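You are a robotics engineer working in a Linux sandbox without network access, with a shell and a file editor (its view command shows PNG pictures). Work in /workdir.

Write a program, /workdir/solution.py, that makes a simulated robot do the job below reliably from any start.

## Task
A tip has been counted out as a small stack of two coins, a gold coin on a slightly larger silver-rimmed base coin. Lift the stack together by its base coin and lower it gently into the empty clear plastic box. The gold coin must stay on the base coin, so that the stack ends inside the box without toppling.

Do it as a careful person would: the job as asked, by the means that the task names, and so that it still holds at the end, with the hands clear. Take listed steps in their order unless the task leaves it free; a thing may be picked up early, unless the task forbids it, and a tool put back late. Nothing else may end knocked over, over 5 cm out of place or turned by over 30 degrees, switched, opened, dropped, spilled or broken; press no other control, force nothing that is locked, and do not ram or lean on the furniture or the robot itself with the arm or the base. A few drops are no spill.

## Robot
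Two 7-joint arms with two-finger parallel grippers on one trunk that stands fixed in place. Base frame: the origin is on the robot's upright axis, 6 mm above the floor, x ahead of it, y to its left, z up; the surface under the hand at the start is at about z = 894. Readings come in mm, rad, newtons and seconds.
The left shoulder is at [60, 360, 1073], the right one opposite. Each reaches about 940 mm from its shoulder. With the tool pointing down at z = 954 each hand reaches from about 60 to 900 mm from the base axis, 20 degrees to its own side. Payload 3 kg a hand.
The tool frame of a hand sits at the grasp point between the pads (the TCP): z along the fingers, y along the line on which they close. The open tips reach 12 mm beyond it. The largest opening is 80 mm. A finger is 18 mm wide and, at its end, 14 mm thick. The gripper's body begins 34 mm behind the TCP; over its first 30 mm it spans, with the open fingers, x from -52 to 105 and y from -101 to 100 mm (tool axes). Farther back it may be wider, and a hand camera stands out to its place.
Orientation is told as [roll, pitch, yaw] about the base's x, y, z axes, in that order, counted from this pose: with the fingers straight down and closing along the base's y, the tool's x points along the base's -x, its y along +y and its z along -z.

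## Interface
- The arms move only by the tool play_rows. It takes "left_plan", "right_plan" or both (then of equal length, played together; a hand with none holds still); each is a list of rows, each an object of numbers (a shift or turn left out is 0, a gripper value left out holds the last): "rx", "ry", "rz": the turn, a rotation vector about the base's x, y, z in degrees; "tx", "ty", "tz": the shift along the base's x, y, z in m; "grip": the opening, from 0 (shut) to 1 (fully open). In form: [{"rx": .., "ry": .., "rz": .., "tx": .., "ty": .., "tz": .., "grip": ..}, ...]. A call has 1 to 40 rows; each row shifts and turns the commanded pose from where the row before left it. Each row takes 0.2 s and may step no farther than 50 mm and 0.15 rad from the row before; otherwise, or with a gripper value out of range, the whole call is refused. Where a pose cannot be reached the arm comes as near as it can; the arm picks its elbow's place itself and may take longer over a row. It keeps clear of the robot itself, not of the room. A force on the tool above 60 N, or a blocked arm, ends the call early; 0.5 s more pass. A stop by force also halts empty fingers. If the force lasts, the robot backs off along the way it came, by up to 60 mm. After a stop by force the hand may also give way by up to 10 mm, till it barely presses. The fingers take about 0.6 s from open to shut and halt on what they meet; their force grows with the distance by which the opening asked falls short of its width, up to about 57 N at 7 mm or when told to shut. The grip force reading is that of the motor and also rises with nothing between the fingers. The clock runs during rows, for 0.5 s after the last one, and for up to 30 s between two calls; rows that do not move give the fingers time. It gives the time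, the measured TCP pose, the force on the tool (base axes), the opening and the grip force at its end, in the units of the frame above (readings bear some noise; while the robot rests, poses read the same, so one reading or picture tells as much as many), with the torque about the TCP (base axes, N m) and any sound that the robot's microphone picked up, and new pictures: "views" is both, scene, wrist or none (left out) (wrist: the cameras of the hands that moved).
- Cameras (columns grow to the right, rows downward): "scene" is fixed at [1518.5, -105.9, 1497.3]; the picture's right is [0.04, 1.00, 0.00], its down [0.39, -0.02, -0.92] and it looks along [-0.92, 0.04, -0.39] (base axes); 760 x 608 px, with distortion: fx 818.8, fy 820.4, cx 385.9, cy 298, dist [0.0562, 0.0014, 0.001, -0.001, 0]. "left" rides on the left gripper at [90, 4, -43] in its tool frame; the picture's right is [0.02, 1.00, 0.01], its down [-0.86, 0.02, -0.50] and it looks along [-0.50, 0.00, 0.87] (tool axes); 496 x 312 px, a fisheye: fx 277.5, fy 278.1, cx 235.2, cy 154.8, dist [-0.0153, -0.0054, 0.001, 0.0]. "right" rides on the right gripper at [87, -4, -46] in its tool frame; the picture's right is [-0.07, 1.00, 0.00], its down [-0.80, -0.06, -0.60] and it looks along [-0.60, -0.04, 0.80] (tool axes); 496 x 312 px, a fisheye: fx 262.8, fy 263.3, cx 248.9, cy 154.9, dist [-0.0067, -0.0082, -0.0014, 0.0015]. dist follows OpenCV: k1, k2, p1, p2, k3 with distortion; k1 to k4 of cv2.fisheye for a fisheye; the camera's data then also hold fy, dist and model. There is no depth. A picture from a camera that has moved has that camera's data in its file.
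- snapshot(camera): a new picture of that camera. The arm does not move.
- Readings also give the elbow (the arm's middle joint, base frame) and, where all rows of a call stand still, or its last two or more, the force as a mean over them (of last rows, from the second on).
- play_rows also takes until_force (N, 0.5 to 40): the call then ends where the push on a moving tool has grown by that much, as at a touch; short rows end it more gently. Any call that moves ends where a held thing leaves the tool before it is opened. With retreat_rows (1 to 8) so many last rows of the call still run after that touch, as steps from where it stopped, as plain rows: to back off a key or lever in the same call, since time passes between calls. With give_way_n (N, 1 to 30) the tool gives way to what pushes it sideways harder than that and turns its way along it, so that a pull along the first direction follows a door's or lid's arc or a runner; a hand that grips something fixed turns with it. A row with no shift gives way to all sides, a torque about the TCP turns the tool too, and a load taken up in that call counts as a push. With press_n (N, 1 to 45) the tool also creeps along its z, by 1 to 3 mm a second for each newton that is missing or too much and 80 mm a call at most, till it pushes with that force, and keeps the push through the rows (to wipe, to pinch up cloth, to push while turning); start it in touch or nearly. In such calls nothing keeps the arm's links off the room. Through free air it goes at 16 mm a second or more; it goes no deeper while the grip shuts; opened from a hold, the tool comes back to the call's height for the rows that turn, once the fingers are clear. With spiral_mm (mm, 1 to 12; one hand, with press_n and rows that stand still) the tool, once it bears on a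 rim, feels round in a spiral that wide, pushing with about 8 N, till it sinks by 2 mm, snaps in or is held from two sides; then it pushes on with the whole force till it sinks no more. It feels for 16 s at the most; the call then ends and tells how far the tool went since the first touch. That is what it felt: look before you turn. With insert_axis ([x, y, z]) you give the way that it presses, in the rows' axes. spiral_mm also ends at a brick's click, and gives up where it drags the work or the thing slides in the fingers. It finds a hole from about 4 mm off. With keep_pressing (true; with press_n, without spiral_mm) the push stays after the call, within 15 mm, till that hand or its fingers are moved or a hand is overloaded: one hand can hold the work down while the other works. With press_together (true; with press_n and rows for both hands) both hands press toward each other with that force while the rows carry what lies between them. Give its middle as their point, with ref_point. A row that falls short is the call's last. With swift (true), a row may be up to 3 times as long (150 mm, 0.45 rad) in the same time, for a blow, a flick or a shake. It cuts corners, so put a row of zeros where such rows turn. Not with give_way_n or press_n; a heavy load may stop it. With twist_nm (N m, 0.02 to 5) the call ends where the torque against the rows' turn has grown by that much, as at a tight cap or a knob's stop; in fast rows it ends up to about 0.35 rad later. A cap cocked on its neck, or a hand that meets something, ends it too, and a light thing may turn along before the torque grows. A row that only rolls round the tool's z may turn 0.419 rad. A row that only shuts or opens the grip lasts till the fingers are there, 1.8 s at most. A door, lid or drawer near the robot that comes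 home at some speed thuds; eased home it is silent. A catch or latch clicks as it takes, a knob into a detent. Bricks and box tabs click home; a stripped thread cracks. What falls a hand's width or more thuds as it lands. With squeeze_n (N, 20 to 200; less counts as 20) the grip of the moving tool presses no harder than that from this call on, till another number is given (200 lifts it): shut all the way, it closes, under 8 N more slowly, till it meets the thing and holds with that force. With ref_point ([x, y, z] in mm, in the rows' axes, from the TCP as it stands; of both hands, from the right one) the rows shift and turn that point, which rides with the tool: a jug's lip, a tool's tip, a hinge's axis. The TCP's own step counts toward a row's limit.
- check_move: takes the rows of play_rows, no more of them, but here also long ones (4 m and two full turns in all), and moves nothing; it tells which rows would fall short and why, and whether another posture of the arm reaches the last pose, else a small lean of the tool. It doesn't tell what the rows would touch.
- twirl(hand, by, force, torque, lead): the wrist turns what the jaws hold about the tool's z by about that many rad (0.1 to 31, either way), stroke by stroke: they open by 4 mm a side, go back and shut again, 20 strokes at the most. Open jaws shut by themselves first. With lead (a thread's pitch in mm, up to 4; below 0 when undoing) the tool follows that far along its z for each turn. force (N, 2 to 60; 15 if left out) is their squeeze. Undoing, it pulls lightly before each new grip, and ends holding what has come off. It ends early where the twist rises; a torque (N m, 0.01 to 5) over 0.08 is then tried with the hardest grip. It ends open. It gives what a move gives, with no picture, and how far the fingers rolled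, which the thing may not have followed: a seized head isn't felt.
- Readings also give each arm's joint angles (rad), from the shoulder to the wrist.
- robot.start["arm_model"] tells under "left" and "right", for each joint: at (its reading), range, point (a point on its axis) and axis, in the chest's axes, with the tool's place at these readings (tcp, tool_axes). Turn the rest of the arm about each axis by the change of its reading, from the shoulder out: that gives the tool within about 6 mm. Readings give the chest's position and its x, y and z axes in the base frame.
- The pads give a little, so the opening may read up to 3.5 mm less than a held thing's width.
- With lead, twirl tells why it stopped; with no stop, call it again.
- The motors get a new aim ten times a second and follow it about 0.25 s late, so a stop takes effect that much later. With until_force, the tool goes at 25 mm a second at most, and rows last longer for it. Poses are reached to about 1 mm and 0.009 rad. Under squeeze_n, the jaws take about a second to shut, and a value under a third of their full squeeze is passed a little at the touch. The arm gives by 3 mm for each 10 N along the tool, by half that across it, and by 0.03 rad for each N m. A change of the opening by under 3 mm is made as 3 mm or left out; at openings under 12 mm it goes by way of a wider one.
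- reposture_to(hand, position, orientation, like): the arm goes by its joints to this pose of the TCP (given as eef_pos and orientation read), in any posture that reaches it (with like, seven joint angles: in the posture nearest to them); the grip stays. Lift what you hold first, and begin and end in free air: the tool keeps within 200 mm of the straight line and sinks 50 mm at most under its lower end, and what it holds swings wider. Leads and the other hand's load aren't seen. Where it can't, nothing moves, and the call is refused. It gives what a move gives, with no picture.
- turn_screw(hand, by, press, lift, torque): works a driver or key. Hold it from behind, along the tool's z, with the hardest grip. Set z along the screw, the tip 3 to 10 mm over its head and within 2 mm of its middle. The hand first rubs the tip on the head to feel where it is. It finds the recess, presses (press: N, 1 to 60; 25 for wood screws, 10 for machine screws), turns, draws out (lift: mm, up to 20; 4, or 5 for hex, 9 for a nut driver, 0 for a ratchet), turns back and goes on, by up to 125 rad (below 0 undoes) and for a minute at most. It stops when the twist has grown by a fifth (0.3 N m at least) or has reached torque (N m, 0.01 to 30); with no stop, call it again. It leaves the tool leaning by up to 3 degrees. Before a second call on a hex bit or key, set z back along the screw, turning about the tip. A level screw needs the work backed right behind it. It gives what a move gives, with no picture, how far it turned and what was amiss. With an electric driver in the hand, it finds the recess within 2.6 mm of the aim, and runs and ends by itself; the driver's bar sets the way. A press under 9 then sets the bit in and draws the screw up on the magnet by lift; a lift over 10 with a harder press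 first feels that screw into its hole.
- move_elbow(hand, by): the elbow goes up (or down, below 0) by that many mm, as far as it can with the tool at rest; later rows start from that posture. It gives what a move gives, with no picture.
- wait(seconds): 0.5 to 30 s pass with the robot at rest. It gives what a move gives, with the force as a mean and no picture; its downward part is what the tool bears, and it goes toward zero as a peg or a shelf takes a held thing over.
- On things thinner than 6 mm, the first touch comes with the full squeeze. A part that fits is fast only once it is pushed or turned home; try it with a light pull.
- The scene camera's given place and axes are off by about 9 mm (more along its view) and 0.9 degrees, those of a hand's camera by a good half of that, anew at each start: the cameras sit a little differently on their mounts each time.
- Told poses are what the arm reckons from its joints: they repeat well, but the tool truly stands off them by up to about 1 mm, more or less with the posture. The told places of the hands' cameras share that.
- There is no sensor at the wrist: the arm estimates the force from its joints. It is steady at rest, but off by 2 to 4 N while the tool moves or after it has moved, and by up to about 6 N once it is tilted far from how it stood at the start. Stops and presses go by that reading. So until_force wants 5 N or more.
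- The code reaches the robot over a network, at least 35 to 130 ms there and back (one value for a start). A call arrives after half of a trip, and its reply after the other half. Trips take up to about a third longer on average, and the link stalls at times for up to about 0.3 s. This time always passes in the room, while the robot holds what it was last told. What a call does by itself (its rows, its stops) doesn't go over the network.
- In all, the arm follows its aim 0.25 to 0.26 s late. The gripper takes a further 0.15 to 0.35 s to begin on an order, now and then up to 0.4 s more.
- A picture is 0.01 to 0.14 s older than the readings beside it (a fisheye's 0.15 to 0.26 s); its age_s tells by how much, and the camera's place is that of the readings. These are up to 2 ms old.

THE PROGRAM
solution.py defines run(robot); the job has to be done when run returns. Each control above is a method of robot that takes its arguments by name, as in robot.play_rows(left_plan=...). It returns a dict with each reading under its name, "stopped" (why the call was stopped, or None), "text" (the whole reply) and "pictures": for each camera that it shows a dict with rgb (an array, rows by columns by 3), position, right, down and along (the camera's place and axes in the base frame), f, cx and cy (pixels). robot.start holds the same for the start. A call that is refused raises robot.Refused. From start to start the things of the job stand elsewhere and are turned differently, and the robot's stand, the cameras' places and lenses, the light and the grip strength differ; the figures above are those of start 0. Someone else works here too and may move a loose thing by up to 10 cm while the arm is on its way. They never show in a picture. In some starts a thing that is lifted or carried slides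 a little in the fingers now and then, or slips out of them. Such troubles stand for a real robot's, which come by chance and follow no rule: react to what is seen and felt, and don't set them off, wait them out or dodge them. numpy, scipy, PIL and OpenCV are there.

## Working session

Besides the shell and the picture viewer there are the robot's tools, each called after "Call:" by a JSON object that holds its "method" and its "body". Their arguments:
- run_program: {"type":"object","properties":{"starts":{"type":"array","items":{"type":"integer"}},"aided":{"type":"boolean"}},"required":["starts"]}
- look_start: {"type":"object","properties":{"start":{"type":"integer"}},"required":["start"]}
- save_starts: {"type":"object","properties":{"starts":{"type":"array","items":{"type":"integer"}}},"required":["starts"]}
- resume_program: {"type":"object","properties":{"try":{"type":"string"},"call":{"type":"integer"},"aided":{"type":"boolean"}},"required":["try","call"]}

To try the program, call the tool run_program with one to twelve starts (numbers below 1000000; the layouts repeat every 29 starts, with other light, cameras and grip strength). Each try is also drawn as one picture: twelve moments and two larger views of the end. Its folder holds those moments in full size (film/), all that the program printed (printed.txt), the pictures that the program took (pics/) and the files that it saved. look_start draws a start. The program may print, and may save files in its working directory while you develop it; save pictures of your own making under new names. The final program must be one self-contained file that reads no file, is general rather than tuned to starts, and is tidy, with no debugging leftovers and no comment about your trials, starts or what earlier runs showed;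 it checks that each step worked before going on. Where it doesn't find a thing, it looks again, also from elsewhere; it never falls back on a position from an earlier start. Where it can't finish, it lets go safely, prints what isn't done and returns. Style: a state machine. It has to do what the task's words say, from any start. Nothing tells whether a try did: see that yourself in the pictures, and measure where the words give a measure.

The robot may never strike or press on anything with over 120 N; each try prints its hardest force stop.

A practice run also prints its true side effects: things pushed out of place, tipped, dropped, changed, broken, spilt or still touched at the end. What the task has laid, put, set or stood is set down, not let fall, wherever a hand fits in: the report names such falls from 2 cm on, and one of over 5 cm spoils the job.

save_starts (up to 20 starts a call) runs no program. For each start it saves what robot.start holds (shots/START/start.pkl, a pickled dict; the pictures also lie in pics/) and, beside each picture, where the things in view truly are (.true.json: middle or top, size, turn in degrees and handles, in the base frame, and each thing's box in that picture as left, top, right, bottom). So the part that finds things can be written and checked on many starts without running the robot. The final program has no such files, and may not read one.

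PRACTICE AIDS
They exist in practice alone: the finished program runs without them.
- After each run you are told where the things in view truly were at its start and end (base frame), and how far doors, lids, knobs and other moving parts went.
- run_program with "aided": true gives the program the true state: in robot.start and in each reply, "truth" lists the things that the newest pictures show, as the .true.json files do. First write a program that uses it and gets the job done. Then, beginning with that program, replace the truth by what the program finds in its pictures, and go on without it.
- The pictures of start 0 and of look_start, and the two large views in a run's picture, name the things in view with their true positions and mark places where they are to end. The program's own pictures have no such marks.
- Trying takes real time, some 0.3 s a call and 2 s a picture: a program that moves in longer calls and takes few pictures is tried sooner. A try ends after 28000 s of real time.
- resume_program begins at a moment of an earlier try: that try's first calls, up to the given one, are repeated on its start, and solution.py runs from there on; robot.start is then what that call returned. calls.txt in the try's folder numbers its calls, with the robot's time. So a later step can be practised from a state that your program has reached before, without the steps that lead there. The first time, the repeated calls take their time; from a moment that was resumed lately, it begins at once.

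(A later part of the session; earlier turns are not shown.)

```bash
cd /workdir; ls; ls runs | tail -15; cat runs/060_start221/printed.txt | tail -30; ls runs/060_start221 runs/060_start221/pics | head -100; wc -l src/*.py
```

```text
__pycache__
arm.py
att.py
build.sh
collect.py
data.py
dev.sh
dropbody.py
drops.py
drops2.py
drops3.py
drops4.py
droptest.py
ed.py
exp_box.py
exp_deep.py
exp_drop.py
exp_hold.py
exp_in.py
exp_tip.py
exp_tip2.py
exp_tip3.py
exp_wall.py
exp_wall_v031.py
expbase.py
fb.py
fb2.py
fb3.py
fb4.py
fb5.py
fb6.py
fb7.py
fb8.py
fb9.py
harness.py
holds.py
inj.py
inj_pics.py
inj_res.py
inj_tilt.py
land.py
leanview.py
lev.py
lev2.py
lg.py
lib0.py
logit.py
mont.py
mounts.pkl
phase.py
phase2.py
pics
pv.py
replay.py
runs
shots
smoke.py
sol.py
sol17.py
sol18.py
solution.py
src
src_corner
src_v13
src_v14
src_v15
src_v16
src_v17
src_v18
src_v19
start0
t_box.py
t_box2.py
t_coin.py
t_core.py
t_corner.py
t_diag.py
t_lean.py
t_over.py
t_pad.py
t_sep.py
t_v.py
tilt.py
tk.py
tl.py
tr.py
trc.py
up.py
v
059_start213
059_start214
059_start215
060_start215
060_start216
060_start217
060_start218
060_start219
060_start220
060_start221
060_start222
060_start223
060_start224
060_start225
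060_start226
Not done: the coins are not seen stacked in the box; the step FIND_GOLD came up too often.
runs/060_start221:
calls.txt
film
film.png
pics
printed.txt
solution.py

runs/060_start221/pics:
000_left.json
000_left.png
000_right.json
000_right.png
000_scene.json
000_scene.png
003_right.json
003_right.png
004_right.json
004_right.png
006_right.json
006_right.png
007_right.json
007_right.png
009_right.json
009_right.png
010_right.json
010_right.png
016_right.json
016_right.png
019_right.json
019_right.png
021_right.json
021_right.png
029_right.json
029_right.png
030_right.json
030_right.png
032_right.json
032_right.png
033_right.json
033_right.png
035_right.json
035_right.png
036_right.json
036_right.png
037_right.json
037_right.png
039_right.json
039_right.png
051_right.json
051_right.png
052_right.json
052_right.png
054_right.json
054_right.png
055_right.json
055_right.png
057_right.json
057_right.png
058_right.json
058_right.png
060_right.json
060_right.png
061_right.json
061_right.png
066_right.json
066_right.png
069_right.json
069_right.png
071_right.json
071_right.png
077_right.json
077_right.png
079_right.json
079_right.png
080_right.json
080_right.png
081_right.json
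081_right.png
083_right.json
083_right.png
084_right.json
084_right.png
089_right.json
089_right.png
091_right.json
091_right.png
094_right.json
094_right.png
100_right.json
100_right.png
101_right.json
101_right.png
102_right.json
102_right.png
103_right.json
103_right.png
105_right.json
105_right.png
109_right.json
   41 src/a_head.py
  168 src/b_view.py
  128 src/c_box.py
  155 src/d_coin.py
   35 src/e_plan.py
  170 src/f_hand.py
  599 src/g_job.py
 1296 total
```

```bash
cd /workdir; cat src/a_head.py src/g_job.py
```

```text
"""Lift a stack of two coins by its base coin and lower it into the clear box.

The hand camera finds the coins and the box; its mount is calibrated on the coins on the way.
The fingertips feel for the surface under the stack, so that they close on the base coin.
They then go into the box along its diagonal until the hand meets the rim, and open there.

Lengths are in mm and angles in rad, in the robot's base frame.
"""
from collections import Counter, deque
from dataclasses import dataclass
from enum import Enum, auto
from functools import cached_property

import cv2
import numpy as np
from scipy import ndimage
from scipy.optimize import least_squares
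from scipy.spatial.transform import Rotation

# The things of the job.
GOLD_RADIUS, GOLD_THICK = 12.1, 2.4
BASE_RADIUS, BASE_THICK = 12.9, 2.2
CORE_RADIUS = 9.2                   # the yellow middle of the base coin
STACK_TOP = 10.5                    # of the stack on its pad, over the counter
BOX_HALF, BOX_HEIGHT, BOX_WALL = 45.0, 88.0, 2.0
SLOT_HALF, SILL_HEIGHT = 20.0, 12.0
ROUGH_COUNTER_Z = 900.0             # until it has been measured

# The robot.
SHOULDERS = {"left": np.array([60.0, 360.0, 1073.0]), "right": np.array([60.0, -360.0, 1073.0])}
TIP = 12.0                          # the fingertips, under the TCP
PALM = 34.0                         # the hand's body, over the TCP
BODY_PARTS = (((0, 0), (32, 104)), ((0, 0), (52, 18)), ((-70, 0), (55, 30)))  # middles, half sizes
FINGER_CORNERS = np.array([[10, 41], [10, -41], [-10, 41], [-10, -41]])
FIRM_GRIP, LIGHT_GRIP = 55.0, 20.0  # N
GIVE, GIVE_PER_NEWTON = 1.0, 0.018  # by which the opening reads under a held coin's width

# Heights of the TCP over the counter.
SURVEY_HEIGHT = 230.0
TRAVEL_HEIGHT = 135.0
CARRY_HEIGHT = BOX_HEIGHT + TIP + 12.0


# ------------------------------------------------------------ the state machine

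class State(Enum):
    SURVEY = auto()
    DECIDE = auto()
    FIND_GOLD = auto()
    FIND_BOX = auto()
    APPROACH = auto()
    GRIP = auto()
    LIFT = auto()
    CARRY = auto()
    HOVER = auto()
    LOWER = auto()
    RELEASE = auto()
    FINISH = auto()
    # for when something has slipped or been moved
    AFTER_SLIP = auto()
    AFTER_BLOCK = auto()
    GLANCE_FOR_BASE = auto()
    FIND_BASE = auto()
    RESTACK = auto()
    PUT_BACK = auto()
    HAND_OVER = auto()
    MAKE_ROOM = auto()
    RETURN_BOX = auto()
    TIP_BOX = auto()
    GIVE_UP = auto()
    END = auto()


class Job:
    """Each state is the method of its name, which returns the next state."""

    MAX_VISITS = 20
    SEARCH_SPOTS = [np.array([x, y], float) for x in (680, 540) for y in (0, 220, -220)]
    # The hand's turns and heights for a close look at a coin.
    COIN_LOOKS = ((0.7, 190), (-0.7, 135), (0.8, 135), (0.0, 135), (1.3, 150), (-1.3, 150),
                  (0.35, 170), (-0.35, 170), (1.8, 135), (-1.8, 135), (2.3, 150), (-2.3, 150))

    def __init__(self, robot):
        self.robot = robot
        self.hands = [Hand(robot, side) for side in SHOULDERS]
        self.hand = None
        self.counter = ROUGH_COUNTER_Z
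        self.views = deque(maxlen=10)       # the latest views from above
        self.gold = self.base = self.box = self.last_box = None
        self.coin_hints, self.box_hints = [], []
        self.aim = None                     # where the fingers go down next
        self.pick_up = None                 # the hand's place and turn at its last grip
        self.tried_yaws = []                # since the last grip that found a coin
        self.apart = False                  # the gold coin is not on the base coin
        self.base_last_seen = None
        self.shaken = False                 # the coins may lie off each other's centre
        self.cross_yaw = None               # the turn for the second of two centring grips
        self.box_confirmed = self.box_rechecked = self.box_tipped = False
        self.box_slid = np.zeros(2)         # how far the hand has moved the box
        self.problem = None

    def run(self):
        state, visits = State.SURVEY, Counter()
        while state is not State.END and visits[State.GIVE_UP] < 3:
            if visits[state] >= self.MAX_VISITS and state is not State.DECIDE:
                state = self.fail(f"the step {state.name} came up too often")
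            visits[state] += 1
            try:
                state = getattr(self, state.name.lower())()
            except Slipped:
                state = State.GIVE_UP if self.problem else State.AFTER_SLIP
            except (Blocked, self.robot.Refused):
                state = State.GIVE_UP if self.problem else State.AFTER_BLOCK
        if self.problem:
            print(f"Not done: the coins are not seen stacked in the box; {self.problem}.")
        else:
            print("Done: the coins lie stacked in the box.")

    # The plain way

    def survey(self):
        """Guess from the first pictures where things are, and take the hand that reaches them."""
        pictures = self.robot.start["pictures"]
        self.views.extend(View(pictures[hand.side], hand.mount) for hand in self.hands)
        views = [*self.views, View(pictures["scene"])]
        ahead, half = np.array([600.0, 0.0]), 330
        discs = [[(disc.xy, disc.roundness ** 4)
                  for disc in find_discs(view, ahead, half, self.counter + STACK_TOP)]
                 for view in views]
        boxes = [[(box.xy, box.score ** 3)
                  for box in find_boxes(view, ahead, half, self.counter, free_height=True)]
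                 for view in views]
        self.coin_hints, self.box_hints = self.best_agreed(discs), self.best_agreed(boxes)
        self.take_hand(self.best_hand(self.coin_hints + self.box_hints or [ahead]))
        return State.DECIDE

    def decide(self):
        """Choose the next step by what the hand holds and what is known."""
        load = self.hand.load
        if load is Load.NOTHING and not self.gold:
            return State.FIND_GOLD
        if self.apart and not self.base:
            return State.GLANCE_FOR_BASE if load is Load.GOLD else State.FIND_BASE
        if not self.box:
            return State.FIND_BOX
        if load is Load.NOTHING:
            return self.decide_pick_up()
        goal = self.base if self.apart else self.box
        if self.spare_reach(self.hand, goal.xy) < 0:
            return State.HAND_OVER
        return State.CARRY if self.box.distance(goal.xy) < 0 else State.RESTACK

    def decide_pick_up(self):
        if self.box.distance(self.gold.xy) < 0:
            leaning = self.apart and length(self.base.xy - self.gold.xy) < 2 * GOLD_RADIUS
            if leaning and not self.box_tipped:
                return State.TIP_BOX
            return State.RETURN_BOX if length(self.box_slid) > 30 else State.FINISH
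        goal = self.base if self.apart else self.box
        for places in ([self.gold.xy, goal.xy], [self.gold.xy]):
            if self.spare_reach(self.hand, places) > 0:
                return State.MAKE_ROOM if self.hemmed_in() else State.APPROACH
            if self.spare_reach(self.best_hand(places), places) > 0:
                self.take_hand(self.best_hand(places))
                return self.look_again(self.gold.xy)
        return self.fail("they are out of reach")

    def find_gold(self):
        gold, self.box = self.search_coin(GOLD_RADIUS), None
        if not gold:
            return self.fail("the gold coin can't be found")
        self.note_gold(gold)
        offset = self.gold.base_offset()
        if offset is not None:
            self.apart = length(offset) > BASE_RADIUS
            self.base = Coin(at_height(self.gold.xy + offset, self.gold.place[2] - 1), [])
        return State.DECIDE

    def find_box(self):
        """Take for the box only what shows as one from two sides."""
        for spot in self.box_hints + self.SEARCH_SPOTS:
            first = self.look_for_box(spot, 200, -0.4)
            guesses = find_boxes(first, spot, 180, self.counter, free_height=True)
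            for guess in [guess for guess in guesses if shows_box(first, guess)][:2]:
                views = [self.look_for_box(guess.xy, 170, 0.4), first]
                options = find_boxes(views[0], guess.xy, 120, guess.foot)[:2] + [guess]
                box = max((refine_box(views, option, free_height=True) for option in options),
                          key=lambda option: option.score)
                if box.score > 0.3 and all(shows_box(view, box) for view in views):
                    self.note_box(box)
                    return State.DECIDE
        return self.fail("the box can't be found")

    def approach(self):
        """Bring the open fingers down over the gold coin, checking that it is still there."""
        hand = self.hand
        shift, yaw = self.way_to_grip()
        self.tried_yaws.append(yaw)
        self.travel(self.gold.xy + shift, TRAVEL_HEIGHT, yaw)
        hand.open(40 + 2 * length(shift))
        for height in (TRAVEL_HEIGHT - STACK_TOP, 65, 26):
            hand.sink_to(self.gold.xy + shift, self.gold.place[2] + height)
            view = hand.look()
            disc = measure_disc(view, self.gold.xy, self.gold.place[2])
            if disc and length(disc.xy - self.gold.xy) > 6:
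                return self.look_again(disc.xy)
            self.add_sighting(disc)
        self.aim = self.gold.xy + shift
        still_there = disc or shows_gold(view, self.gold.place)
        return State.GRIP if still_there else self.look_again(self.aim)

    def grip(self):
        """Shut the fingers with their tips on the surface; the opening tells what they hold."""
        hand = self.hand
        due = self.gold.place[2] - GOLD_THICK - BASE_THICK + TIP
        hand.touch_down(self.aim, due, doubt=12)
        self.pick_up, error = (hand.xy, hand.z, hand.yaw), hand.z - due
        hand.shut(FIRM_GRIP)
        if hand.load is Load.STACK and not hand.calibrated:
            self.correct_heights(error)
        if hand.load is not Load.NOTHING:
            as_expected = self.apart == (hand.load is Load.GOLD)
            self.apart = hand.load is Load.GOLD
            self.tried_yaws, self.cross_yaw, self.box_rechecked = [], None, False
            if self.shaken and not self.apart:
                self.shaken, self.cross_yaw = False, hand.yaw + np.pi / 2
            elif as_expected:
                return State.LIFT
        hand.open(40)
        return self.look_again(hand.xy)

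    def lift(self):
        self.travel(self.hand.xy, CARRY_HEIGHT, self.hand.yaw)
        return State.DECIDE

    def carry(self):
        """Stop short of the box, so that only a load that is still whole goes over it."""
        hand = self.hand
        aim, yaw = self.way_into_box()
        share = np.mean(self.box.distance(np.linspace(hand.xy, aim)) > 30)
        if share > 0.2:
            self.travel(hand.xy + share * (aim - hand.xy), CARRY_HEIGHT, yaw)
        return State.HOVER

    def hover(self):
        """Hold the load over the box, and check that the box still stands there."""
        self.box_confirmed = False
        self.aim, yaw = self.way_into_box()
        self.travel(self.aim, CARRY_HEIGHT, yaw, views="wrist")
        view = self.hand.look(CloseView)
        seen = refine_box([view], self.box.shifted(best_shift(view, self.box)), step=0.8)
        if length(seen.xy - self.box.xy) < 7 and seen.score > 0.15:
            views = [view, *self.box.views[-2:]]
            self.box = refine_box(views, self.box, step=0.8, free_height=True)
            self.box_confirmed = True
        elif shows_box(view, seen):
            self.note_box(seen)
            return self.look_again()
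        elif not self.box_rechecked:
            self.box, self.box_rechecked = None, True
            return self.look_again()
        if self.apart:
            self.base = self.base_in_box(view) or self.base
        self.aim, yaw = self.way_into_box()
        if abs(yaw - self.hand.yaw) > 0.06 or length(self.aim - self.hand.xy) > 4:
            self.travel(self.aim, CARRY_HEIGHT, yaw)
        return State.LOWER

    def lower(self):
        """Go down into the box until the hand's body meets the rim."""
        hand, deepest = self.hand, self.box.rim - PALM
        if self.box_confirmed:
            hand.move(self.aim, deepest + 6, hand.yaw, stride=10)
        hand.touch_down(self.aim, deepest, doubt=3)
        return State.RELEASE

    def release(self):
        self.hand.open(30)
        self.apart = False
        return self.look_again(self.hand.xy)

    def finish(self):
        if self.apart:
            return self.fail("the gold coin lies in it, but not on the base coin")
        self.withdraw()
        return State.END

    # Recoveries

    def after_slip(self):
        """Take the coins to be apart until a look shows otherwise."""
        self.shaken = self.apart = True
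        return self.look_again(self.hand.xy)

    def after_block(self):
        self.box = None
        return self.look_again()

    def glance_for_base(self):
        """Unless the base coin shows in the box, free the hand for a search."""
        hand = self.hand
        self.base = self.box and self.base_in_box(hand.look())
        if not self.base:
            return State.PUT_BACK
        self.aim = self.base.xy
        fits = np.interp(hand.yaw, YAWS, finger_gaps(self.box, self.aim)) > 2
        return State.LOWER if fits and hand.z < self.box.rim else State.DECIDE

    def find_base(self):
        """A base coin that shows nowhere may be under the gold coin after all."""
        self.base = self.search_coin(CORE_RADIUS, not_at=self.gold.xy)
        if self.base:
            self.base_last_seen = self.base.xy
        elif self.base_last_seen is None or length(self.base_last_seen - self.gold.xy) < 20:
            self.apart = False
        else:
            return self.fail("the base coin can't be found")
        return State.DECIDE

    def restack(self):
        """Lay the gold coin back on the base coin."""
        yaw = self.yaw_beside_box(self.base.xy)
        if yaw is None:
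            return State.PUT_BACK
        self.travel(self.base.xy, CARRY_HEIGHT, yaw, views="wrist")
        base = self.spot_base(self.hand.look(), self.base.xy, 15, self.base.place[2]) or self.base
        self.set_down(base.xy, base.place[2] + TIP)
        self.shaken, self.apart, self.base_last_seen = True, False, None
        return self.look_again(base.xy)

    def put_back(self):
        """Free the hand by laying its load down where it was picked up."""
        xy, z, yaw = self.pick_up
        self.travel(xy, CARRY_HEIGHT, yaw)
        self.set_down(xy, z)
        return self.look_again(xy)

    def hand_over(self):
        """Lay the load down on a bare spot that both hands reach."""
        grid = square_grid((560, 0), 150, 5)
        bare = ndimage.distance_transform_edt(
            ~clutter(self.views, at_height(grid, self.counter)), sampling=5)
        reach = [hand.spare_reach(grid, self.counter + TRAVEL_HEIGHT) for hand in self.hands]
        from_pick_up = length(grid - self.pick_up[0])
        off_pad_edge = np.maximum(40 - from_pick_up, from_pick_up - 105)
        room = np.min([bare - 40, self.box.distance(grid) - 70, off_pad_edge, *reach], 0)
        xy = grid[np.unravel_index(room.argmax(), room.shape)]
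        yaw = self.yaw_beside_box(xy)
        if room.max() < 0 or yaw is None or not self.reachable(self.box.xy):
            return self.fail("the box is out of reach")
        self.travel(xy, CARRY_HEIGHT, yaw)
        self.set_down(xy, self.counter + TIP + 3)
        return self.look_again(xy)

    def make_room(self):
        """Slide the box away from a coin that has fallen too near it for the hand."""
        box, xy = self.box, self.hemmed_in().xy
        coins = np.array([coin.xy for coin in (self.gold, self.base)
                          if coin and box.distance(coin.xy) > 0])
        kept_off = np.minimum(box.distance(coins), BASE_RADIUS + 8) - 0.5
        turn_costs = self.turn_costs(xy)

        def cost(shift):
            way = [box.shifted(shift * share) for share in (0.1, 0.3, 0.6, 1)]
            if (any((step.distance(coins) < kept_off).any() for step in way)
                    or self.spare_reach(self.hand, way[-1].xy) < 0):
                return np.inf
            ground = clutter(self.views, at_height(way[-1].floor(), box.foot)).mean()
            best_turn = np.min(turn_costs[box_gaps(way[-1], xy) > 12], initial=np.inf)
            return best_turn + length(shift) / 30 + 60 * ground

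        shift = min((distance * way for distance in (25, 45, 65, 85, 110)
                     for way in heading(np.arange(24) * np.pi / 12)), key=cost)
        if cost(shift) == np.inf:
            return self.fail("a coin lies too near the box for the hand")
        self.slide_box(shift)
        return self.look_again(self.gold.xy)

    def return_box(self):
        self.slide_box(-self.box_slid)
        return self.look_again(self.box_hints[0])

    def tip_box(self):
        """Let the coins slide into a corner, base coin first: a leaning gold coin mounts it."""
        hand = self.hand
        corners = heading(self.box.yaw + np.arange(0.5, 4) * np.pi / 2)
        downhill = corners[np.argmax(corners @ (self.base.xy - self.gold.xy))]
        self.take_box()
        self.box_tipped, self.apart = True, False
        xy, low, high, yaw = hand.xy, hand.z, hand.z + 80, hand.yaw
        wrist_swing = 160 * downhill
        spot = hand.within_reach(xy + wrist_swing, high) - wrist_swing
        try:
            hand.move(spot, high, yaw, above=high, stride=15)
            hand.tip(downhill)
        finally:
            hand.play(hand.rows_through([(xy, high, yaw, 5), (xy, low, yaw, 5)]), until_force=15)
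            hand.open(24)
        return self.look_again(self.box.xy + BOX_HALF * downhill)

    def give_up(self):
        if self.hand.load is not Load.NOTHING:
            self.put_back()
        self.withdraw()
        return State.END

    # What is known

    def fail(self, problem):
        self.problem = problem
        return State.GIVE_UP

    def note_gold(self, gold):
        self.gold = gold
        if self.pick_up is None and not self.box:
            self.counter = gold.place[2] - STACK_TOP

    def add_sighting(self, disc):
        """Refine the gold coin's place and the camera's mount, if this sighting is a clear one."""
        if disc and not disc.glare and disc.roundness > 0.8:
            sightings = self.gold.sightings + [disc]
            self.note_gold(self.hand.locate(sightings, disc.place[2]) or self.gold)

    def note_box(self, box):
        self.box = self.last_box = box
        self.box_hints, self.counter = [box.xy], box.foot

    def correct_heights(self, error):
        """Finish the camera's calibration: things were felt this much higher than they looked."""
        hand, gold, box = self.hand, self.gold, self.box
        hand.calibrated = bool(hand.locate(gold.sightings, gold.place[2] + error, z_spread=0.3))
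        if hand.calibrated:
            raised = Box(box.xy, box.yaw, box.foot + error)
            self.note_box(refine_box(box.views, raised, free_height=True))

    def hint_at(self, xy):
        """Make this the first place to look for a coin."""
        self.coin_hints = [xy] + [old for old in self.coin_hints if length(old - xy) > 80][:1]

    def look_again(self, xy=None):
        if xy is not None:
            self.hint_at(xy)
        self.gold = self.base = None
        return State.DECIDE

    def spare_reach(self, hand, places):
        return np.min(hand.spare_reach(np.array(places), self.counter + TRAVEL_HEIGHT))

    def best_hand(self, places):
        return max(self.hands, key=lambda hand: self.spare_reach(hand, places))

    def reachable(self, xy, slack=0):
        return self.spare_reach(self.best_hand(xy), xy) > -slack

    def best_agreed(self, finds):
        """From each view's (place, weight) pairs, a list of the place that they back the most."""
        def backing(xy):
            return sum(max((weight / (1 + (length(xy - place) / 50) ** 2)
                            for place, weight in found), default=0) for found in finds)

        places = [xy for found in finds for xy, _ in found if self.reachable(xy, slack=40)]
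        return sorted(places, key=backing)[-1:]

    def hemmed_in(self):
        """A coin so close beside the box that the hand can't get down to it, or None."""
        coins = [self.gold, self.base] if self.apart else [self.gold]
        return next((coin for coin in coins if self.box.distance(coin.xy) > 0
                     and self.yaw_beside_box(coin.xy) is None), None)

    def veiled(self, xy, yaw):
        """Whether a hand over this place, turned so, would see it through the box."""
        sight_line = xy - np.linspace(0, 50, 6)[:, None] * heading(yaw)
        distances = self.last_box.distance(sight_line) if self.last_box else [0]
        return distances[0] > 0 and min(distances[1:]) < GOLD_RADIUS

    # Looking

    def look_from(self, xy, height, yaw):
        self.travel(self.hand.within_reach(xy, self.counter + height), height, yaw, views="wrist")
        self.views.append(self.hand.look())
        return self.views[-1]

    def look_for_box(self, xy, height, yaw):
        """Look, and use the gold coin at the picture's side to calibrate the camera further."""
        view = self.look_from(xy, height, yaw)
        if self.gold and not self.hand.calibrated:
            self.add_sighting(measure_disc(view, self.gold.xy, self.gold.place[2]))
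        return view

    def search_coin(self, radius, not_at=None):
        """Look from one place after another for the coin with a yellow disc of this radius."""
        hinted = [(spot, yaw) for yaw in (0.0, 0.8) for spot in self.coin_hints]
        for spot, yaw in hinted + [(spot, -0.3) for spot in self.SEARCH_SPOTS]:
            view = self.look_from(spot, SURVEY_HEIGHT, yaw)
            discs = [disc for disc in find_discs(view, spot, 220, self.counter + STACK_TOP - 2)
                     if disc.may_have_radius(radius) and self.reachable(disc.xy, slack=40)
                     and (not_at is None or length(disc.xy - not_at) > GOLD_RADIUS)]
            discs.sort(key=lambda disc: length(disc.xy - spot) / 400 - disc.roundness)
            for disc in discs[:2]:
                coin = self.examine(disc, radius)
                if coin and coin.has_radius(radius):
                    self.hint_at(coin.xy)
                    return coin
        return None

    def examine(self, first, radius):
        """Look at a disc from several sides: the coin that it is, or None."""
        hand = self.hand
        needed, half = (3, 12) if hand.calibrated else (4, 35)
        sightings, place, misses = [] if first.glare else [first], first.place, 0
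        for yaw, height in sorted(self.COIN_LOOKS, key=lambda look: self.veiled(first.xy, look[0])):
            if misses > len(sightings) + 1 or not hand.can_turn(place[:2], yaw):
                continue
            discs = find_discs(self.look_from(place[:2], height, yaw), place[:2], half, place[2])
            disc = min((disc for disc in discs if disc.may_have_radius(radius)),
                       key=lambda disc: length(disc.place - place), default=None)
            if disc is None or disc.glare:
                misses += 0.5 if disc else 1
                continue
            sightings.append(disc)
            coin = hand.locate(sightings, first.place[2])
            if coin is None or len(sightings) == needed:
                return coin
            place = coin.place
        return None

    def base_in_box(self, view):
        base = self.spot_base(view, self.box.xy, BOX_HALF, self.box.foot + BOX_WALL + BASE_THICK)
        return base if base and self.box.distance(base.xy) < 0 else None

    def spot_base(self, view, xy, half, z):
        """The base coin as one view shows it, or None."""
        for disc in find_discs(view, xy, half, z):
            coin = Coin(disc.place, [disc])
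            if disc.roundness > 0.75 and coin.has_radius(CORE_RADIUS):
                self.base_last_seen = coin.xy
                self.hint_at(coin.xy)
                return coin
        return None

    # Moving

    def take_hand(self, hand):
        if self.hand:
            self.withdraw()
        self.hand = hand
        next(other for other in self.hands if other is not hand).park()

    def travel(self, xy, height, yaw, views="none"):
        self.hand.move(xy, self.counter + height, yaw, self.counter + CARRY_HEIGHT, views=views)

    def withdraw(self):
        xy = self.hand.within_reach(self.hand.xy, self.counter + SURVEY_HEIGHT)
        self.travel(xy, SURVEY_HEIGHT, 0.0)

    def set_down(self, xy, z):
        """Lower the load until it rests, with the TCP at about z, and let go of it."""
        self.hand.touch_down(xy, z, doubt=7)
        self.hand.open(36)

    def take_box(self):
        """Take the box by the nearest of its whole walls."""
        hand, box = self.hand, self.box
        walls = box.xy + BOX_HALF * heading(box.yaw + np.arange(1, 4) * np.pi / 2)
        wall = max(walls, key=lambda xy: self.spare_reach(hand, xy))
        yaws = wrapped(bearing(wall - box.xy) + np.array([-0.5, 0.5]) * np.pi, 2 * np.pi)
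        self.travel(wall, TRAVEL_HEIGHT, min(yaws[hand.can_turn(wall, yaws)], key=abs))
        hand.open(24)
        hand.sink_to(wall, box.rim - 12)
        hand.pinch()
        if hand.reading("grip_width") < BOX_WALL / 4:
            hand.open(24)
            raise Blocked

    def slide_box(self, shift):
        hand, box = self.hand, self.box
        self.take_box()
        start = hand.xy
        try:
            hand.move(start + shift, hand.z, hand.yaw, stride=6)
        finally:
            self.note_box(box.shifted(hand.xy - start))
            self.box, self.box_slid = None, self.box_slid + hand.xy - start
            hand.open(24)

    def turn_costs(self, xy):
        """For each of YAWS, how ill it suits a hand that goes down to the counter here."""
        costs = np.abs(YAWS) + sum(weight * crowding(self.views, xy, self.counter + height)
                                   for height, weight in ((TIP + PALM, 0.5), (80, 0.1)))
        return np.where(self.hand.can_turn(xy, YAWS), costs, np.inf)

    def yaw_beside_box(self, xy, wishes=0.0):
        """The turn at which the hand best gets down to the counter here, or None."""
        gaps = box_gaps(self.box, xy)
        costs = self.turn_costs(xy) + np.where(gaps > 5, np.maximum(20 - gaps, 0) / 2, np.inf)
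        costs += wishes + sum(3 * np.cos(YAWS - yaw) ** 2 for yaw in self.tried_yaws)
        return YAWS[costs.argmin()] if costs.min() < np.inf else None

    def way_to_grip(self):
        """The fingers' shift from the gold coin's middle, and their turn.

        A turn of the hand tilts its load a little, and coins that land tilted jump apart.
        So the best turn is one at which the fingers also fit into the box.
        """
        shift, wanted_yaw, weight = np.zeros(2), self.cross_yaw, 3
        if self.base and length(self.base.xy - self.gold.xy) < 55:
            offset, weight = self.base.xy - self.gold.xy, 12
            if self.apart:      # keep the fingers off the base coin
                wanted_yaw = bearing(offset)
            else:               # let them push the coins into line
                shift, wanted_yaw, self.shaken = offset / 2, bearing(offset) + np.pi / 2, True
        wishes = 3.5 * (self.room_in_box()[1] > 0.35)
        if wanted_yaw is not None:
            wishes += weight * np.abs(wrapped(YAWS - wanted_yaw, np.pi))
        return shift, self.yaw_beside_box(self.gold.xy, wishes)

    def room_in_box(self):
        """The place for the fingers, and for each of YAWS how far from the best fit they are.

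        The place is the box's middle, or as nearly as can be over a base coin that lies in it.
        """
        box = self.box
        over_base = self.apart and box.distance(self.base.xy) < 0
        for aim in np.linspace(self.base.xy if over_base else box.xy, box.xy, 20):
            gaps = np.where(self.hand.can_turn(aim, YAWS), finger_gaps(box, aim), -BOX_HALF)
            if gaps.max() > 2:
                break
        return aim, 1 - gaps / gaps.max() + crowding(self.views, aim, box.rim - 10) / 100

    def way_into_box(self):
        """The place and turn for the fingers. If they fit as they are, they are not turned."""
        aim, misfit = self.room_in_box()
        yaw = self.hand.yaw
        if np.interp(yaw, YAWS, misfit) > 0.5:
            yaw = YAWS[(30 * misfit + np.abs(YAWS - yaw)).argmin()]
        return aim, yaw


def run(robot):
    Job(robot).run()
```

View /workdir/runs/060_start221/film.png

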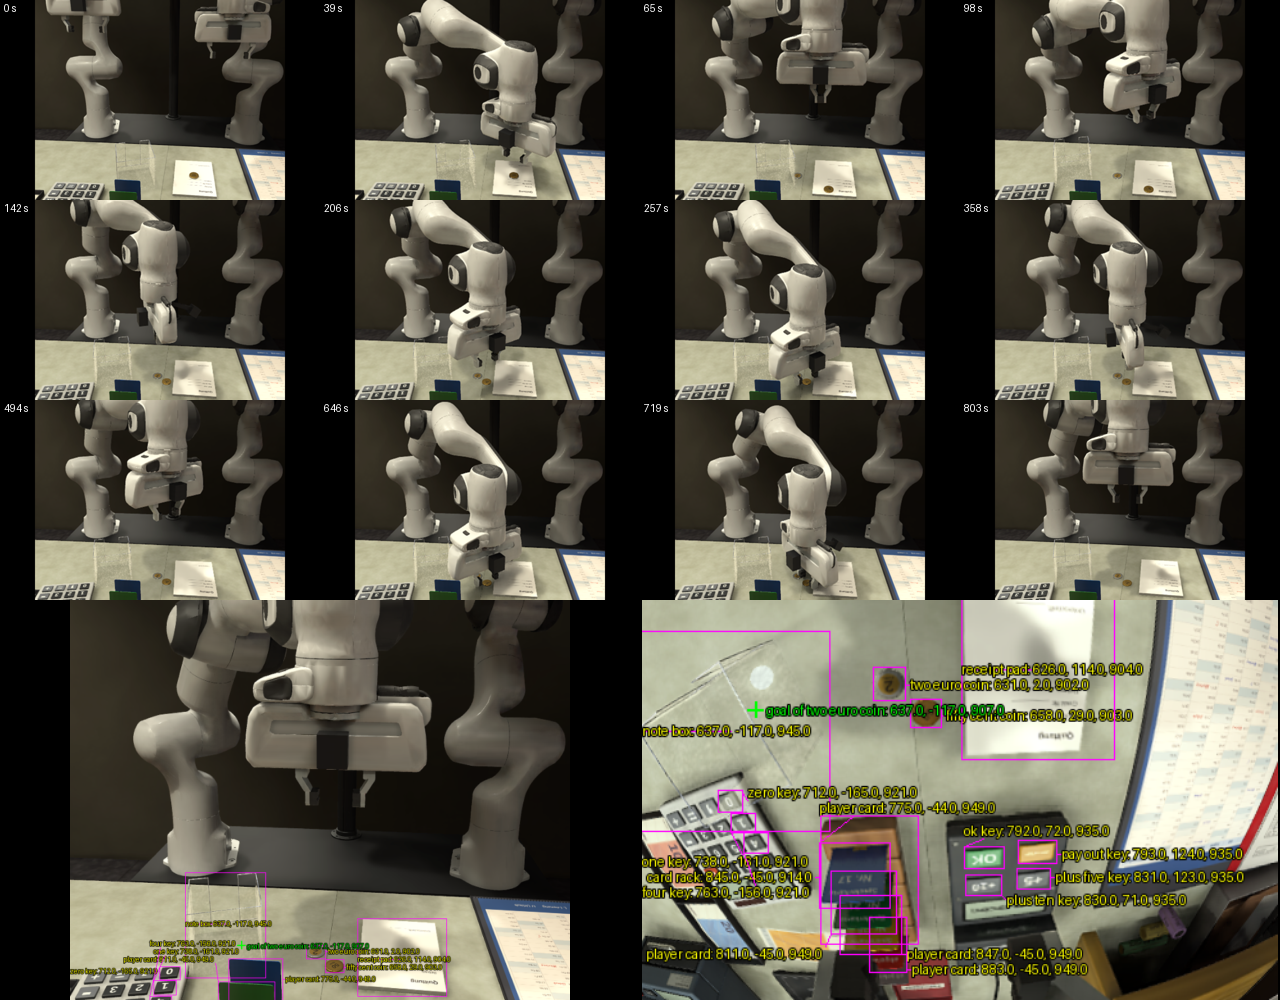

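```bash
cd /workdir; cat src/d_coin.py src/f_hand.py; cat /tmp/sheet.py; cat /tmp/crop.py; cat dev.sh
```

```text
# --------------------------------------------------------- finding the coins

@dataclass
class Disc:
    """A round yellow patch: the gold coin, or the middle of the base coin."""
    view: View
    place: np.ndarray
    pixel: np.ndarray
    radius: float
    roundness: float        # the share of the outline that lies on the circle
    level: float            # the yellowness at the outline
    glare: bool

    @property
    def xy(self):
        return self.place[:2]

    def may_have_radius(self, radius):
        return -2.6 < self.radius - radius < 1.6


@dataclass
class Coin:
    """A coin's top, as worked out from several sightings."""
    place: np.ndarray
    sightings: list

    @property
    def xy(self):
        return self.place[:2]

    def outlines(self):
        """The sightings measured anew, at the coin's place and with the corrected camera."""
        discs = [measure_disc(disc.view, self.xy, self.place[2]) for disc in self.sightings]
        return [disc for disc in discs if disc]

    def has_radius(self, radius):
        radii = [disc.radius for disc in self.outlines()]
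        return bool(radii) and -1.9 < np.median(radii) - radius < 1.0

    def base_offset(self):
        """From this gold coin to the base coin, if that shows under or beside it; else None."""
        areas, offsets = zip(*map(core_beside, self.outlines()))
        return offsets[np.argmax(areas)] if np.median(areas) > 15 else None


def fit_circle(points, tolerance):
    """Centre, radius and share of points of the circle that most of an outline lies on."""
    def through(chosen):
        a, b, c = np.linalg.lstsq(at_height(2 * chosen, 1.0), (chosen ** 2).sum(1), rcond=None)[0]
        return np.array([a, b]), np.sqrt(max(c + a * a + b * b, 0))

    def near(centre, radius):
        return np.abs(length(points - centre) - radius) < tolerance

    count = len(points)
    triples = [(n + gap * np.arange(3)) % count
               for gap in (count // 3, count // 5) for n in range(0, count, 2)]
    inliers = max((near(*through(points[triple])) for triple in triples), key=np.sum)
    centre, radius = through(points[inliers])
    return centre, radius, near(centre, radius).mean()


def measure_disc(view, xy, z):
    """The round yellow patch about this place, or None."""
    origin = view.pose()[0]
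    slant = (xy - origin[:2]) / (origin[2] - z)
    pixel_size = length(at_height(xy, z) - origin) / view.picture["f"]
    spokes = heading(np.arange(48) * np.pi / 24)
    radii = np.arange(0, 22, 0.2)
    for _ in range(3):
        pixels = view.project(at_height(xy + spokes[:, None] * radii[:, None], z))
        if not view.shows(pixels[:, radii < GOLD_RADIUS], 1).all():
            return None
        brightness, yellow, _ = np.moveaxis(view.sample(view.tones, pixels), -1, 0)
        inside, around = yellow[:, radii < 8], np.median(yellow[:, radii > 17])
        contrast = np.median(inside) - around
        if contrast < 0.12:
            return None
        level = around + contrast / 2
        beyond = (yellow < level) & (radii > 6)
        beyond[:, -1] = True
        reach = radii[beyond.argmax(1)] - np.abs(spokes @ slant) * GOLD_THICK / 2
        shift, radius, roundness = fit_circle(spokes * reach[:, None], 0.4 + 0.4 * pixel_size)
        if not 7 < radius < 15.5:
            return None
        xy = xy + shift
    shade = np.percentile(view.tones[..., 0], 75) - np.median(brightness[:, radii > 17])
    if roundness < 0.5 or shade > 1.0:
        return None
    glare = np.percentile(yellow[:, radii < radius - 2.5], 3) < around + 0.6 * contrast
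    place = at_height(xy, z)
    return Disc(view, place, view.project(place), radius, roundness, level, glare)


def shows_gold(view, place):
    """Whether most of a coin's area here is yellow, even if glare or shade spoil its outline."""
    offsets = square_grid((0, 0), 22, 0.5)
    yellow = view.sample(view.tones, view.project(place + at_height(offsets, 0.0)))[..., 1]
    around = np.median(yellow[length(offsets) > 17])
    return np.mean(yellow[length(offsets) < 11] > around + 0.1) > 0.7


def disc_kernel(radius, size):
    return (length(square_grid((0, 0), size, 1)) <= radius).astype(np.float32)


def find_discs(view, centre, half, z):
    """The coin-sized yellow discs within `half` of `centre`, the roundest first."""
    step = 1.5
    grid = square_grid(centre, half + 20, step)
    pixels = view.project(at_height(grid, z))
    yellow = view.sample(view.tones, pixels)[..., 1]
    kernel = disc_kernel(8 / step, 6)
    soft = blurred(yellow, 1.5)
    ring = [np.roll(soft, np.round(spoke * 18 / step).astype(int), (0, 1))
            for spoke in heading(np.arange(12) * np.pi / 6)]
    score = cv2.filter2D(yellow, -1, kernel / kernel.sum()) - np.sort(ring, 0)[-4] - 0.1
    score *= view.shows(pixels) & (np.abs(grid - centre).max(-1) <= half)
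    discs = []
    for cell in peaks(score, 9, 25):
        disc = measure_disc(view, grid[cell], z)
        if disc and all(length(disc.xy - other.xy) > 8 for other in discs):
            discs.append(disc)
    return sorted(discs, key=lambda disc: -disc.roundness)


def core_beside(gold):
    """What shows of a base coin's yellow middle near the gold disc: its area and its offset."""
    step = 0.5
    offsets = square_grid((0, 0), 56, step)
    pixels = gold.view.project(gold.place + at_height(offsets, 0.0))
    yellow = gold.view.sample(gold.view.tones, pixels)[..., 1]
    votes = np.where(yellow > gold.level, 1.0, -1.0) * (length(offsets) > gold.radius + 1.5)
    area = cv2.filter2D(votes, -1, disc_kernel((CORE_RADIUS - 1.2) / step, 20)) * step ** 2
    area *= length(offsets) < 45
    return area.max(), offsets[np.unravel_index(area.argmax(), area.shape)]


def triangulate(discs, z, z_spread, mount, mount_spread):
    """The coin's place, the camera's mount error and the worst misfit among the sightings."""
    sizes = [length(d.place - d.view.pose()[0]) / d.view.picture["f"] for d in discs]

    def misfits(guess):
        return np.array([(disc.view.project(guess[:3], guess[3:]) - disc.pixel) * size
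                         for disc, size in zip(discs, sizes)])

    def residuals(guess):
        priors = np.r_[(guess[2] - z) / z_spread, (guess[3:] - mount) / mount_spread]
        return np.r_[misfits(guess).ravel() / 0.4, priors]

    fit = least_squares(residuals, np.r_[discs[-1].place, mount], x_scale="jac").x
    return fit[:3], fit[3:], length(misfits(fit)).max()


# --------------------------------------------------------------------- the arms

class Slipped(Exception):
    """A coin has left the fingers."""


class Blocked(Exception):
    """The hand did not get where it was sent."""


class Load(Enum):
    NOTHING = auto()
    GOLD = auto()
    STACK = auto()


class Hand:
    """One arm, with its tool pointing straight down, and its camera."""

    MOUNT_SPREAD = np.array([6, 6, 6, 0.012, 0.012, 0.012])
    PAUSE = [{"tx": 0.0}] * 2

    def __init__(self, robot, side):
        self.robot, self.side, self.reply = robot, side, robot.start
        self.shoulder = SHOULDERS[side]
        self.load = Load.NOTHING
        self.mount = np.zeros(6)        # shared by all views of this camera
        self.calibrated = False

    def reading(self, name):
        return np.array(self.reply[f"{self.side}_{name}"], float)

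    @property
    def xy(self):
        return self.reading("eef_pos")[:2]

    @property
    def z(self):
        return self.reading("eef_pos")[2]

    @property
    def yaw(self):
        return self.reading("orientation")[2]

    @property
    def attitude(self):
        return Rotation.from_euler("xyz", self.reading("orientation"))

    def spare_reach(self, xy, z):
        """How much farther than this place the arm reaches."""
        arm, wrist_out, wrist_up = 706, 88, 210
        reach = np.sqrt(arm ** 2 - (z + wrist_up - self.shoulder[2]) ** 2) + wrist_out
        return reach - length(xy - self.shoulder[:2])

    def within_reach(self, xy, z):
        outward = (xy - self.shoulder[:2]) / length(xy - self.shoulder[:2])
        return xy + outward * min(self.spare_reach(xy, z) - 15, 0)

    def can_turn(self, xy, yaw):
        """Whether the last joint has the range for this turn at this place."""
        model = self.robot.start["arm_model"][self.side]
        low, high = model["range"][-1]
        joint = np.sign(model["axis"][-1][2]) * (yaw - bearing(xy - self.shoulder[:2]))
        return (low + 0.2 < joint) & (joint < high - 0.2)

    def felt_load(self):
        """What the opening says is between the shut fingers."""
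        force = self.reading("grip_force")
        radius = (self.reading("grip_width") + GIVE + GIVE_PER_NEWTON * force) / 2
        if force < 5 or not GOLD_RADIUS - 1 < radius < BASE_RADIUS + 1:
            return Load.NOTHING
        return Load.STACK if radius > GOLD_RADIUS + 0.23 else Load.GOLD

    def play(self, rows, **options):
        for first in range(0, len(rows), 40):
            plan = {f"{self.side}_plan": rows[first:first + 40]}
            self.reply = self.robot.play_rows(**plan, **options)
            if self.load not in (Load.NOTHING, self.felt_load()):
                self.load = self.felt_load()
                raise Slipped
            if self.reply["stopped"]:
                return

    def rows_through(self, legs):
        """Rows for straight legs (xy, z, yaw, mm a row), which start, bend and end softly."""
        steps, here = [], np.r_[self.xy, self.z, self.yaw]
        for xy, z, yaw, stride in legs:
            change, here = np.r_[xy, z, yaw] - here, np.r_[xy, z, yaw]
            count = int(max(length(change[:3]) / stride, abs(change[3]) / 0.14)) + 1
            steps += [np.r_[change[:3] / 1000, np.degrees(change[3])] / count] * count
        steps = ndimage.convolve1d(np.pad(steps, ((1, 1), (0, 0))), [0.25, 0.5, 0.25], axis=0)
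        rows = [dict(zip(("tx", "ty", "tz", "rz"), step)) for step in steps.tolist()]
        if self.load is Load.NOTHING:       # held coins are to stay just as they lay
            lean = np.degrees(turned(self.reading("orientation")[:2], self.yaw))
            rows[0]["rx"], rows[0]["ry"] = (-lean).tolist()
        return rows

    def move(self, xy, z, yaw, above=0.0, stride=40, views="none"):
        """Move through free air, first straight up if the hand is lower than `above`."""
        rise = [(self.xy, above, self.yaw, min(stride, 33))] if self.z < above - 3 else []
        settle = self.PAUSE[:1] if views != "none" else []
        self.play(self.rows_through(rise + [(xy, z, yaw, stride)]) + settle, views=views)
        if length(at_height(xy, z) - self.reading("eef_pos")) > 6 or abs(yaw - self.yaw) > 0.06:
            raise Blocked

    def sink_to(self, xy, z):
        """Go down through what should be free air. A real obstacle stops a second try too."""
        for stride in (5, 2):
            self.play(self.rows_through([(xy, z, self.yaw, stride)]), until_force=6)
            if not self.reply["stopped"]:
                return
        raise Blocked

    def touch_down(self, xy, z, doubt):
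        """Go down over xy, creeping at last, to a touch that is due within `doubt` of z.

        The force reading can feign a touch, so an early one counts only if it repeats.
        """
        last_stop, lowest = np.inf, z - 2 * doubt - 2
        for _ in range(5):
            legs = [(xy, min(self.z, z + doubt), self.yaw, 5), (xy, lowest, self.yaw, 1)]
            self.play(self.rows_through(legs), until_force=5)
            repeated, last_stop = last_stop - self.z < 0.8, self.z
            if not self.reply["stopped"] or (repeated and self.z > z + doubt + 5):
                break
            if repeated or (self.load is not Load.NOTHING and self.z < z + 1.5):
                return
        raise Blocked

    def tip(self, toward):
        """Lean the tool this way and back, slowly through the slopes at which coins slide."""
        upright, axis = self.attitude, at_height(turned(toward, np.pi / 2), 0.0)
        for angle, count in ((0.15, 4), (0.45, 50), (0.85, 10), (0.0, 10)):
            turn = Rotation.from_rotvec(angle * axis) * upright * self.attitude.inv()
            row = dict(zip(("rx", "ry", "rz"), (turn.as_rotvec(degrees=True) / count).tolist()))
            self.play([row] * count)

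    def look(self, kind=View):
        if self.reply is self.robot.start or not self.reply.get("pictures"):
            self.play(self.PAUSE, views="wrist")
        return kind(self.reply["pictures"][self.side], self.mount)

    def shut(self, force):
        self.play([{"grip": 0.0}] + self.PAUSE, squeeze_n=force)
        self.load = self.felt_load()

    def pinch(self):
        """Shut on a thin wall without a jolt."""
        self.play([{"grip": width / 80} for width in range(20, -1, -4)], squeeze_n=LIGHT_GRIP)
        self.shut(FIRM_GRIP)

    def open(self, width):
        self.load = Load.NOTHING
        self.play(self.PAUSE + [{"grip": width / 80}] + self.PAUSE, squeeze_n=LIGHT_GRIP)

    def park(self):
        place = self.shoulder + (320, self.shoulder[1] / 3, 180)
        self.move(place[:2], place[2], 0.0)

    def locate(self, sightings, z, z_spread=8.0):
        """The coin that these sightings agree on, or None. Corrects the camera's mount."""
        prior = self.mount if self.calibrated else np.zeros(6)
        spread = self.MOUNT_SPREAD * (0.03 if self.calibrated else 1)
        place, mount, misfit = triangulate(sightings, z, z_spread, prior, spread)
        if misfit > 1.5 or abs(place[2] - z) > 25 or length(mount / self.MOUNT_SPREAD) > 5:
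            return None
        self.mount[:] = mount
        return Coin(place, sightings)
import sys,glob,os
from PIL import Image,ImageDraw
d=sys.argv[1]
fs=[f for f in sorted(glob.glob(d+'/pics/*.png')) if 'scene' not in f][2:]
W,H=198,125;n=8
im=Image.new('RGB',(W*n,H*((len(fs)+n-1)//n)))
for i,f in enumerate(fs):
    t=Image.open(f).convert('RGB').resize((W,H));ImageDraw.Draw(t).text((3,3),os.path.basename(f),fill=(255,0,0))
    im.paste(t,(W*(i%n),H*(i//n)))
im.save(sys.argv[2]);print(len(fs))
import sys; sys.path.insert(0,'/workdir')
from fb import *
from PIL import ImageDraw
T=[]
for d,xy,z,n in (('runs/058_start202',(592,-132),911,17),('runs/058_start203',(584,-184),900,7)):
    for f in sorted(glob.glob(d+'/pics/*.png'))[-n:]:
        v=View(pic(f)); u,w=v.project(np.array([*xy,z],float))
        t=Image.open(f).convert('RGB').crop((int(u)-65,int(w)-55,int(u)+65,int(w)+55)).resize((234,198),Image.BICUBIC)
        ImageDraw.Draw(t).text((3,3),d[-3:]+' '+f.split('/')[-1][:3],fill=(255,0,0)); T.append(t)
im=Image.new('RGB',(234*6,198*4))
for i,t in enumerate(T): im.paste(t,(234*(i%6),198*(i//6)))
im.save('/tmp/c.png')
sh build.sh; cat sol.py harness.py $1 > solution.py; python smoke.py 2>&1 | tail -4; python -m pyflakes sol.py 2>/dev/null
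```

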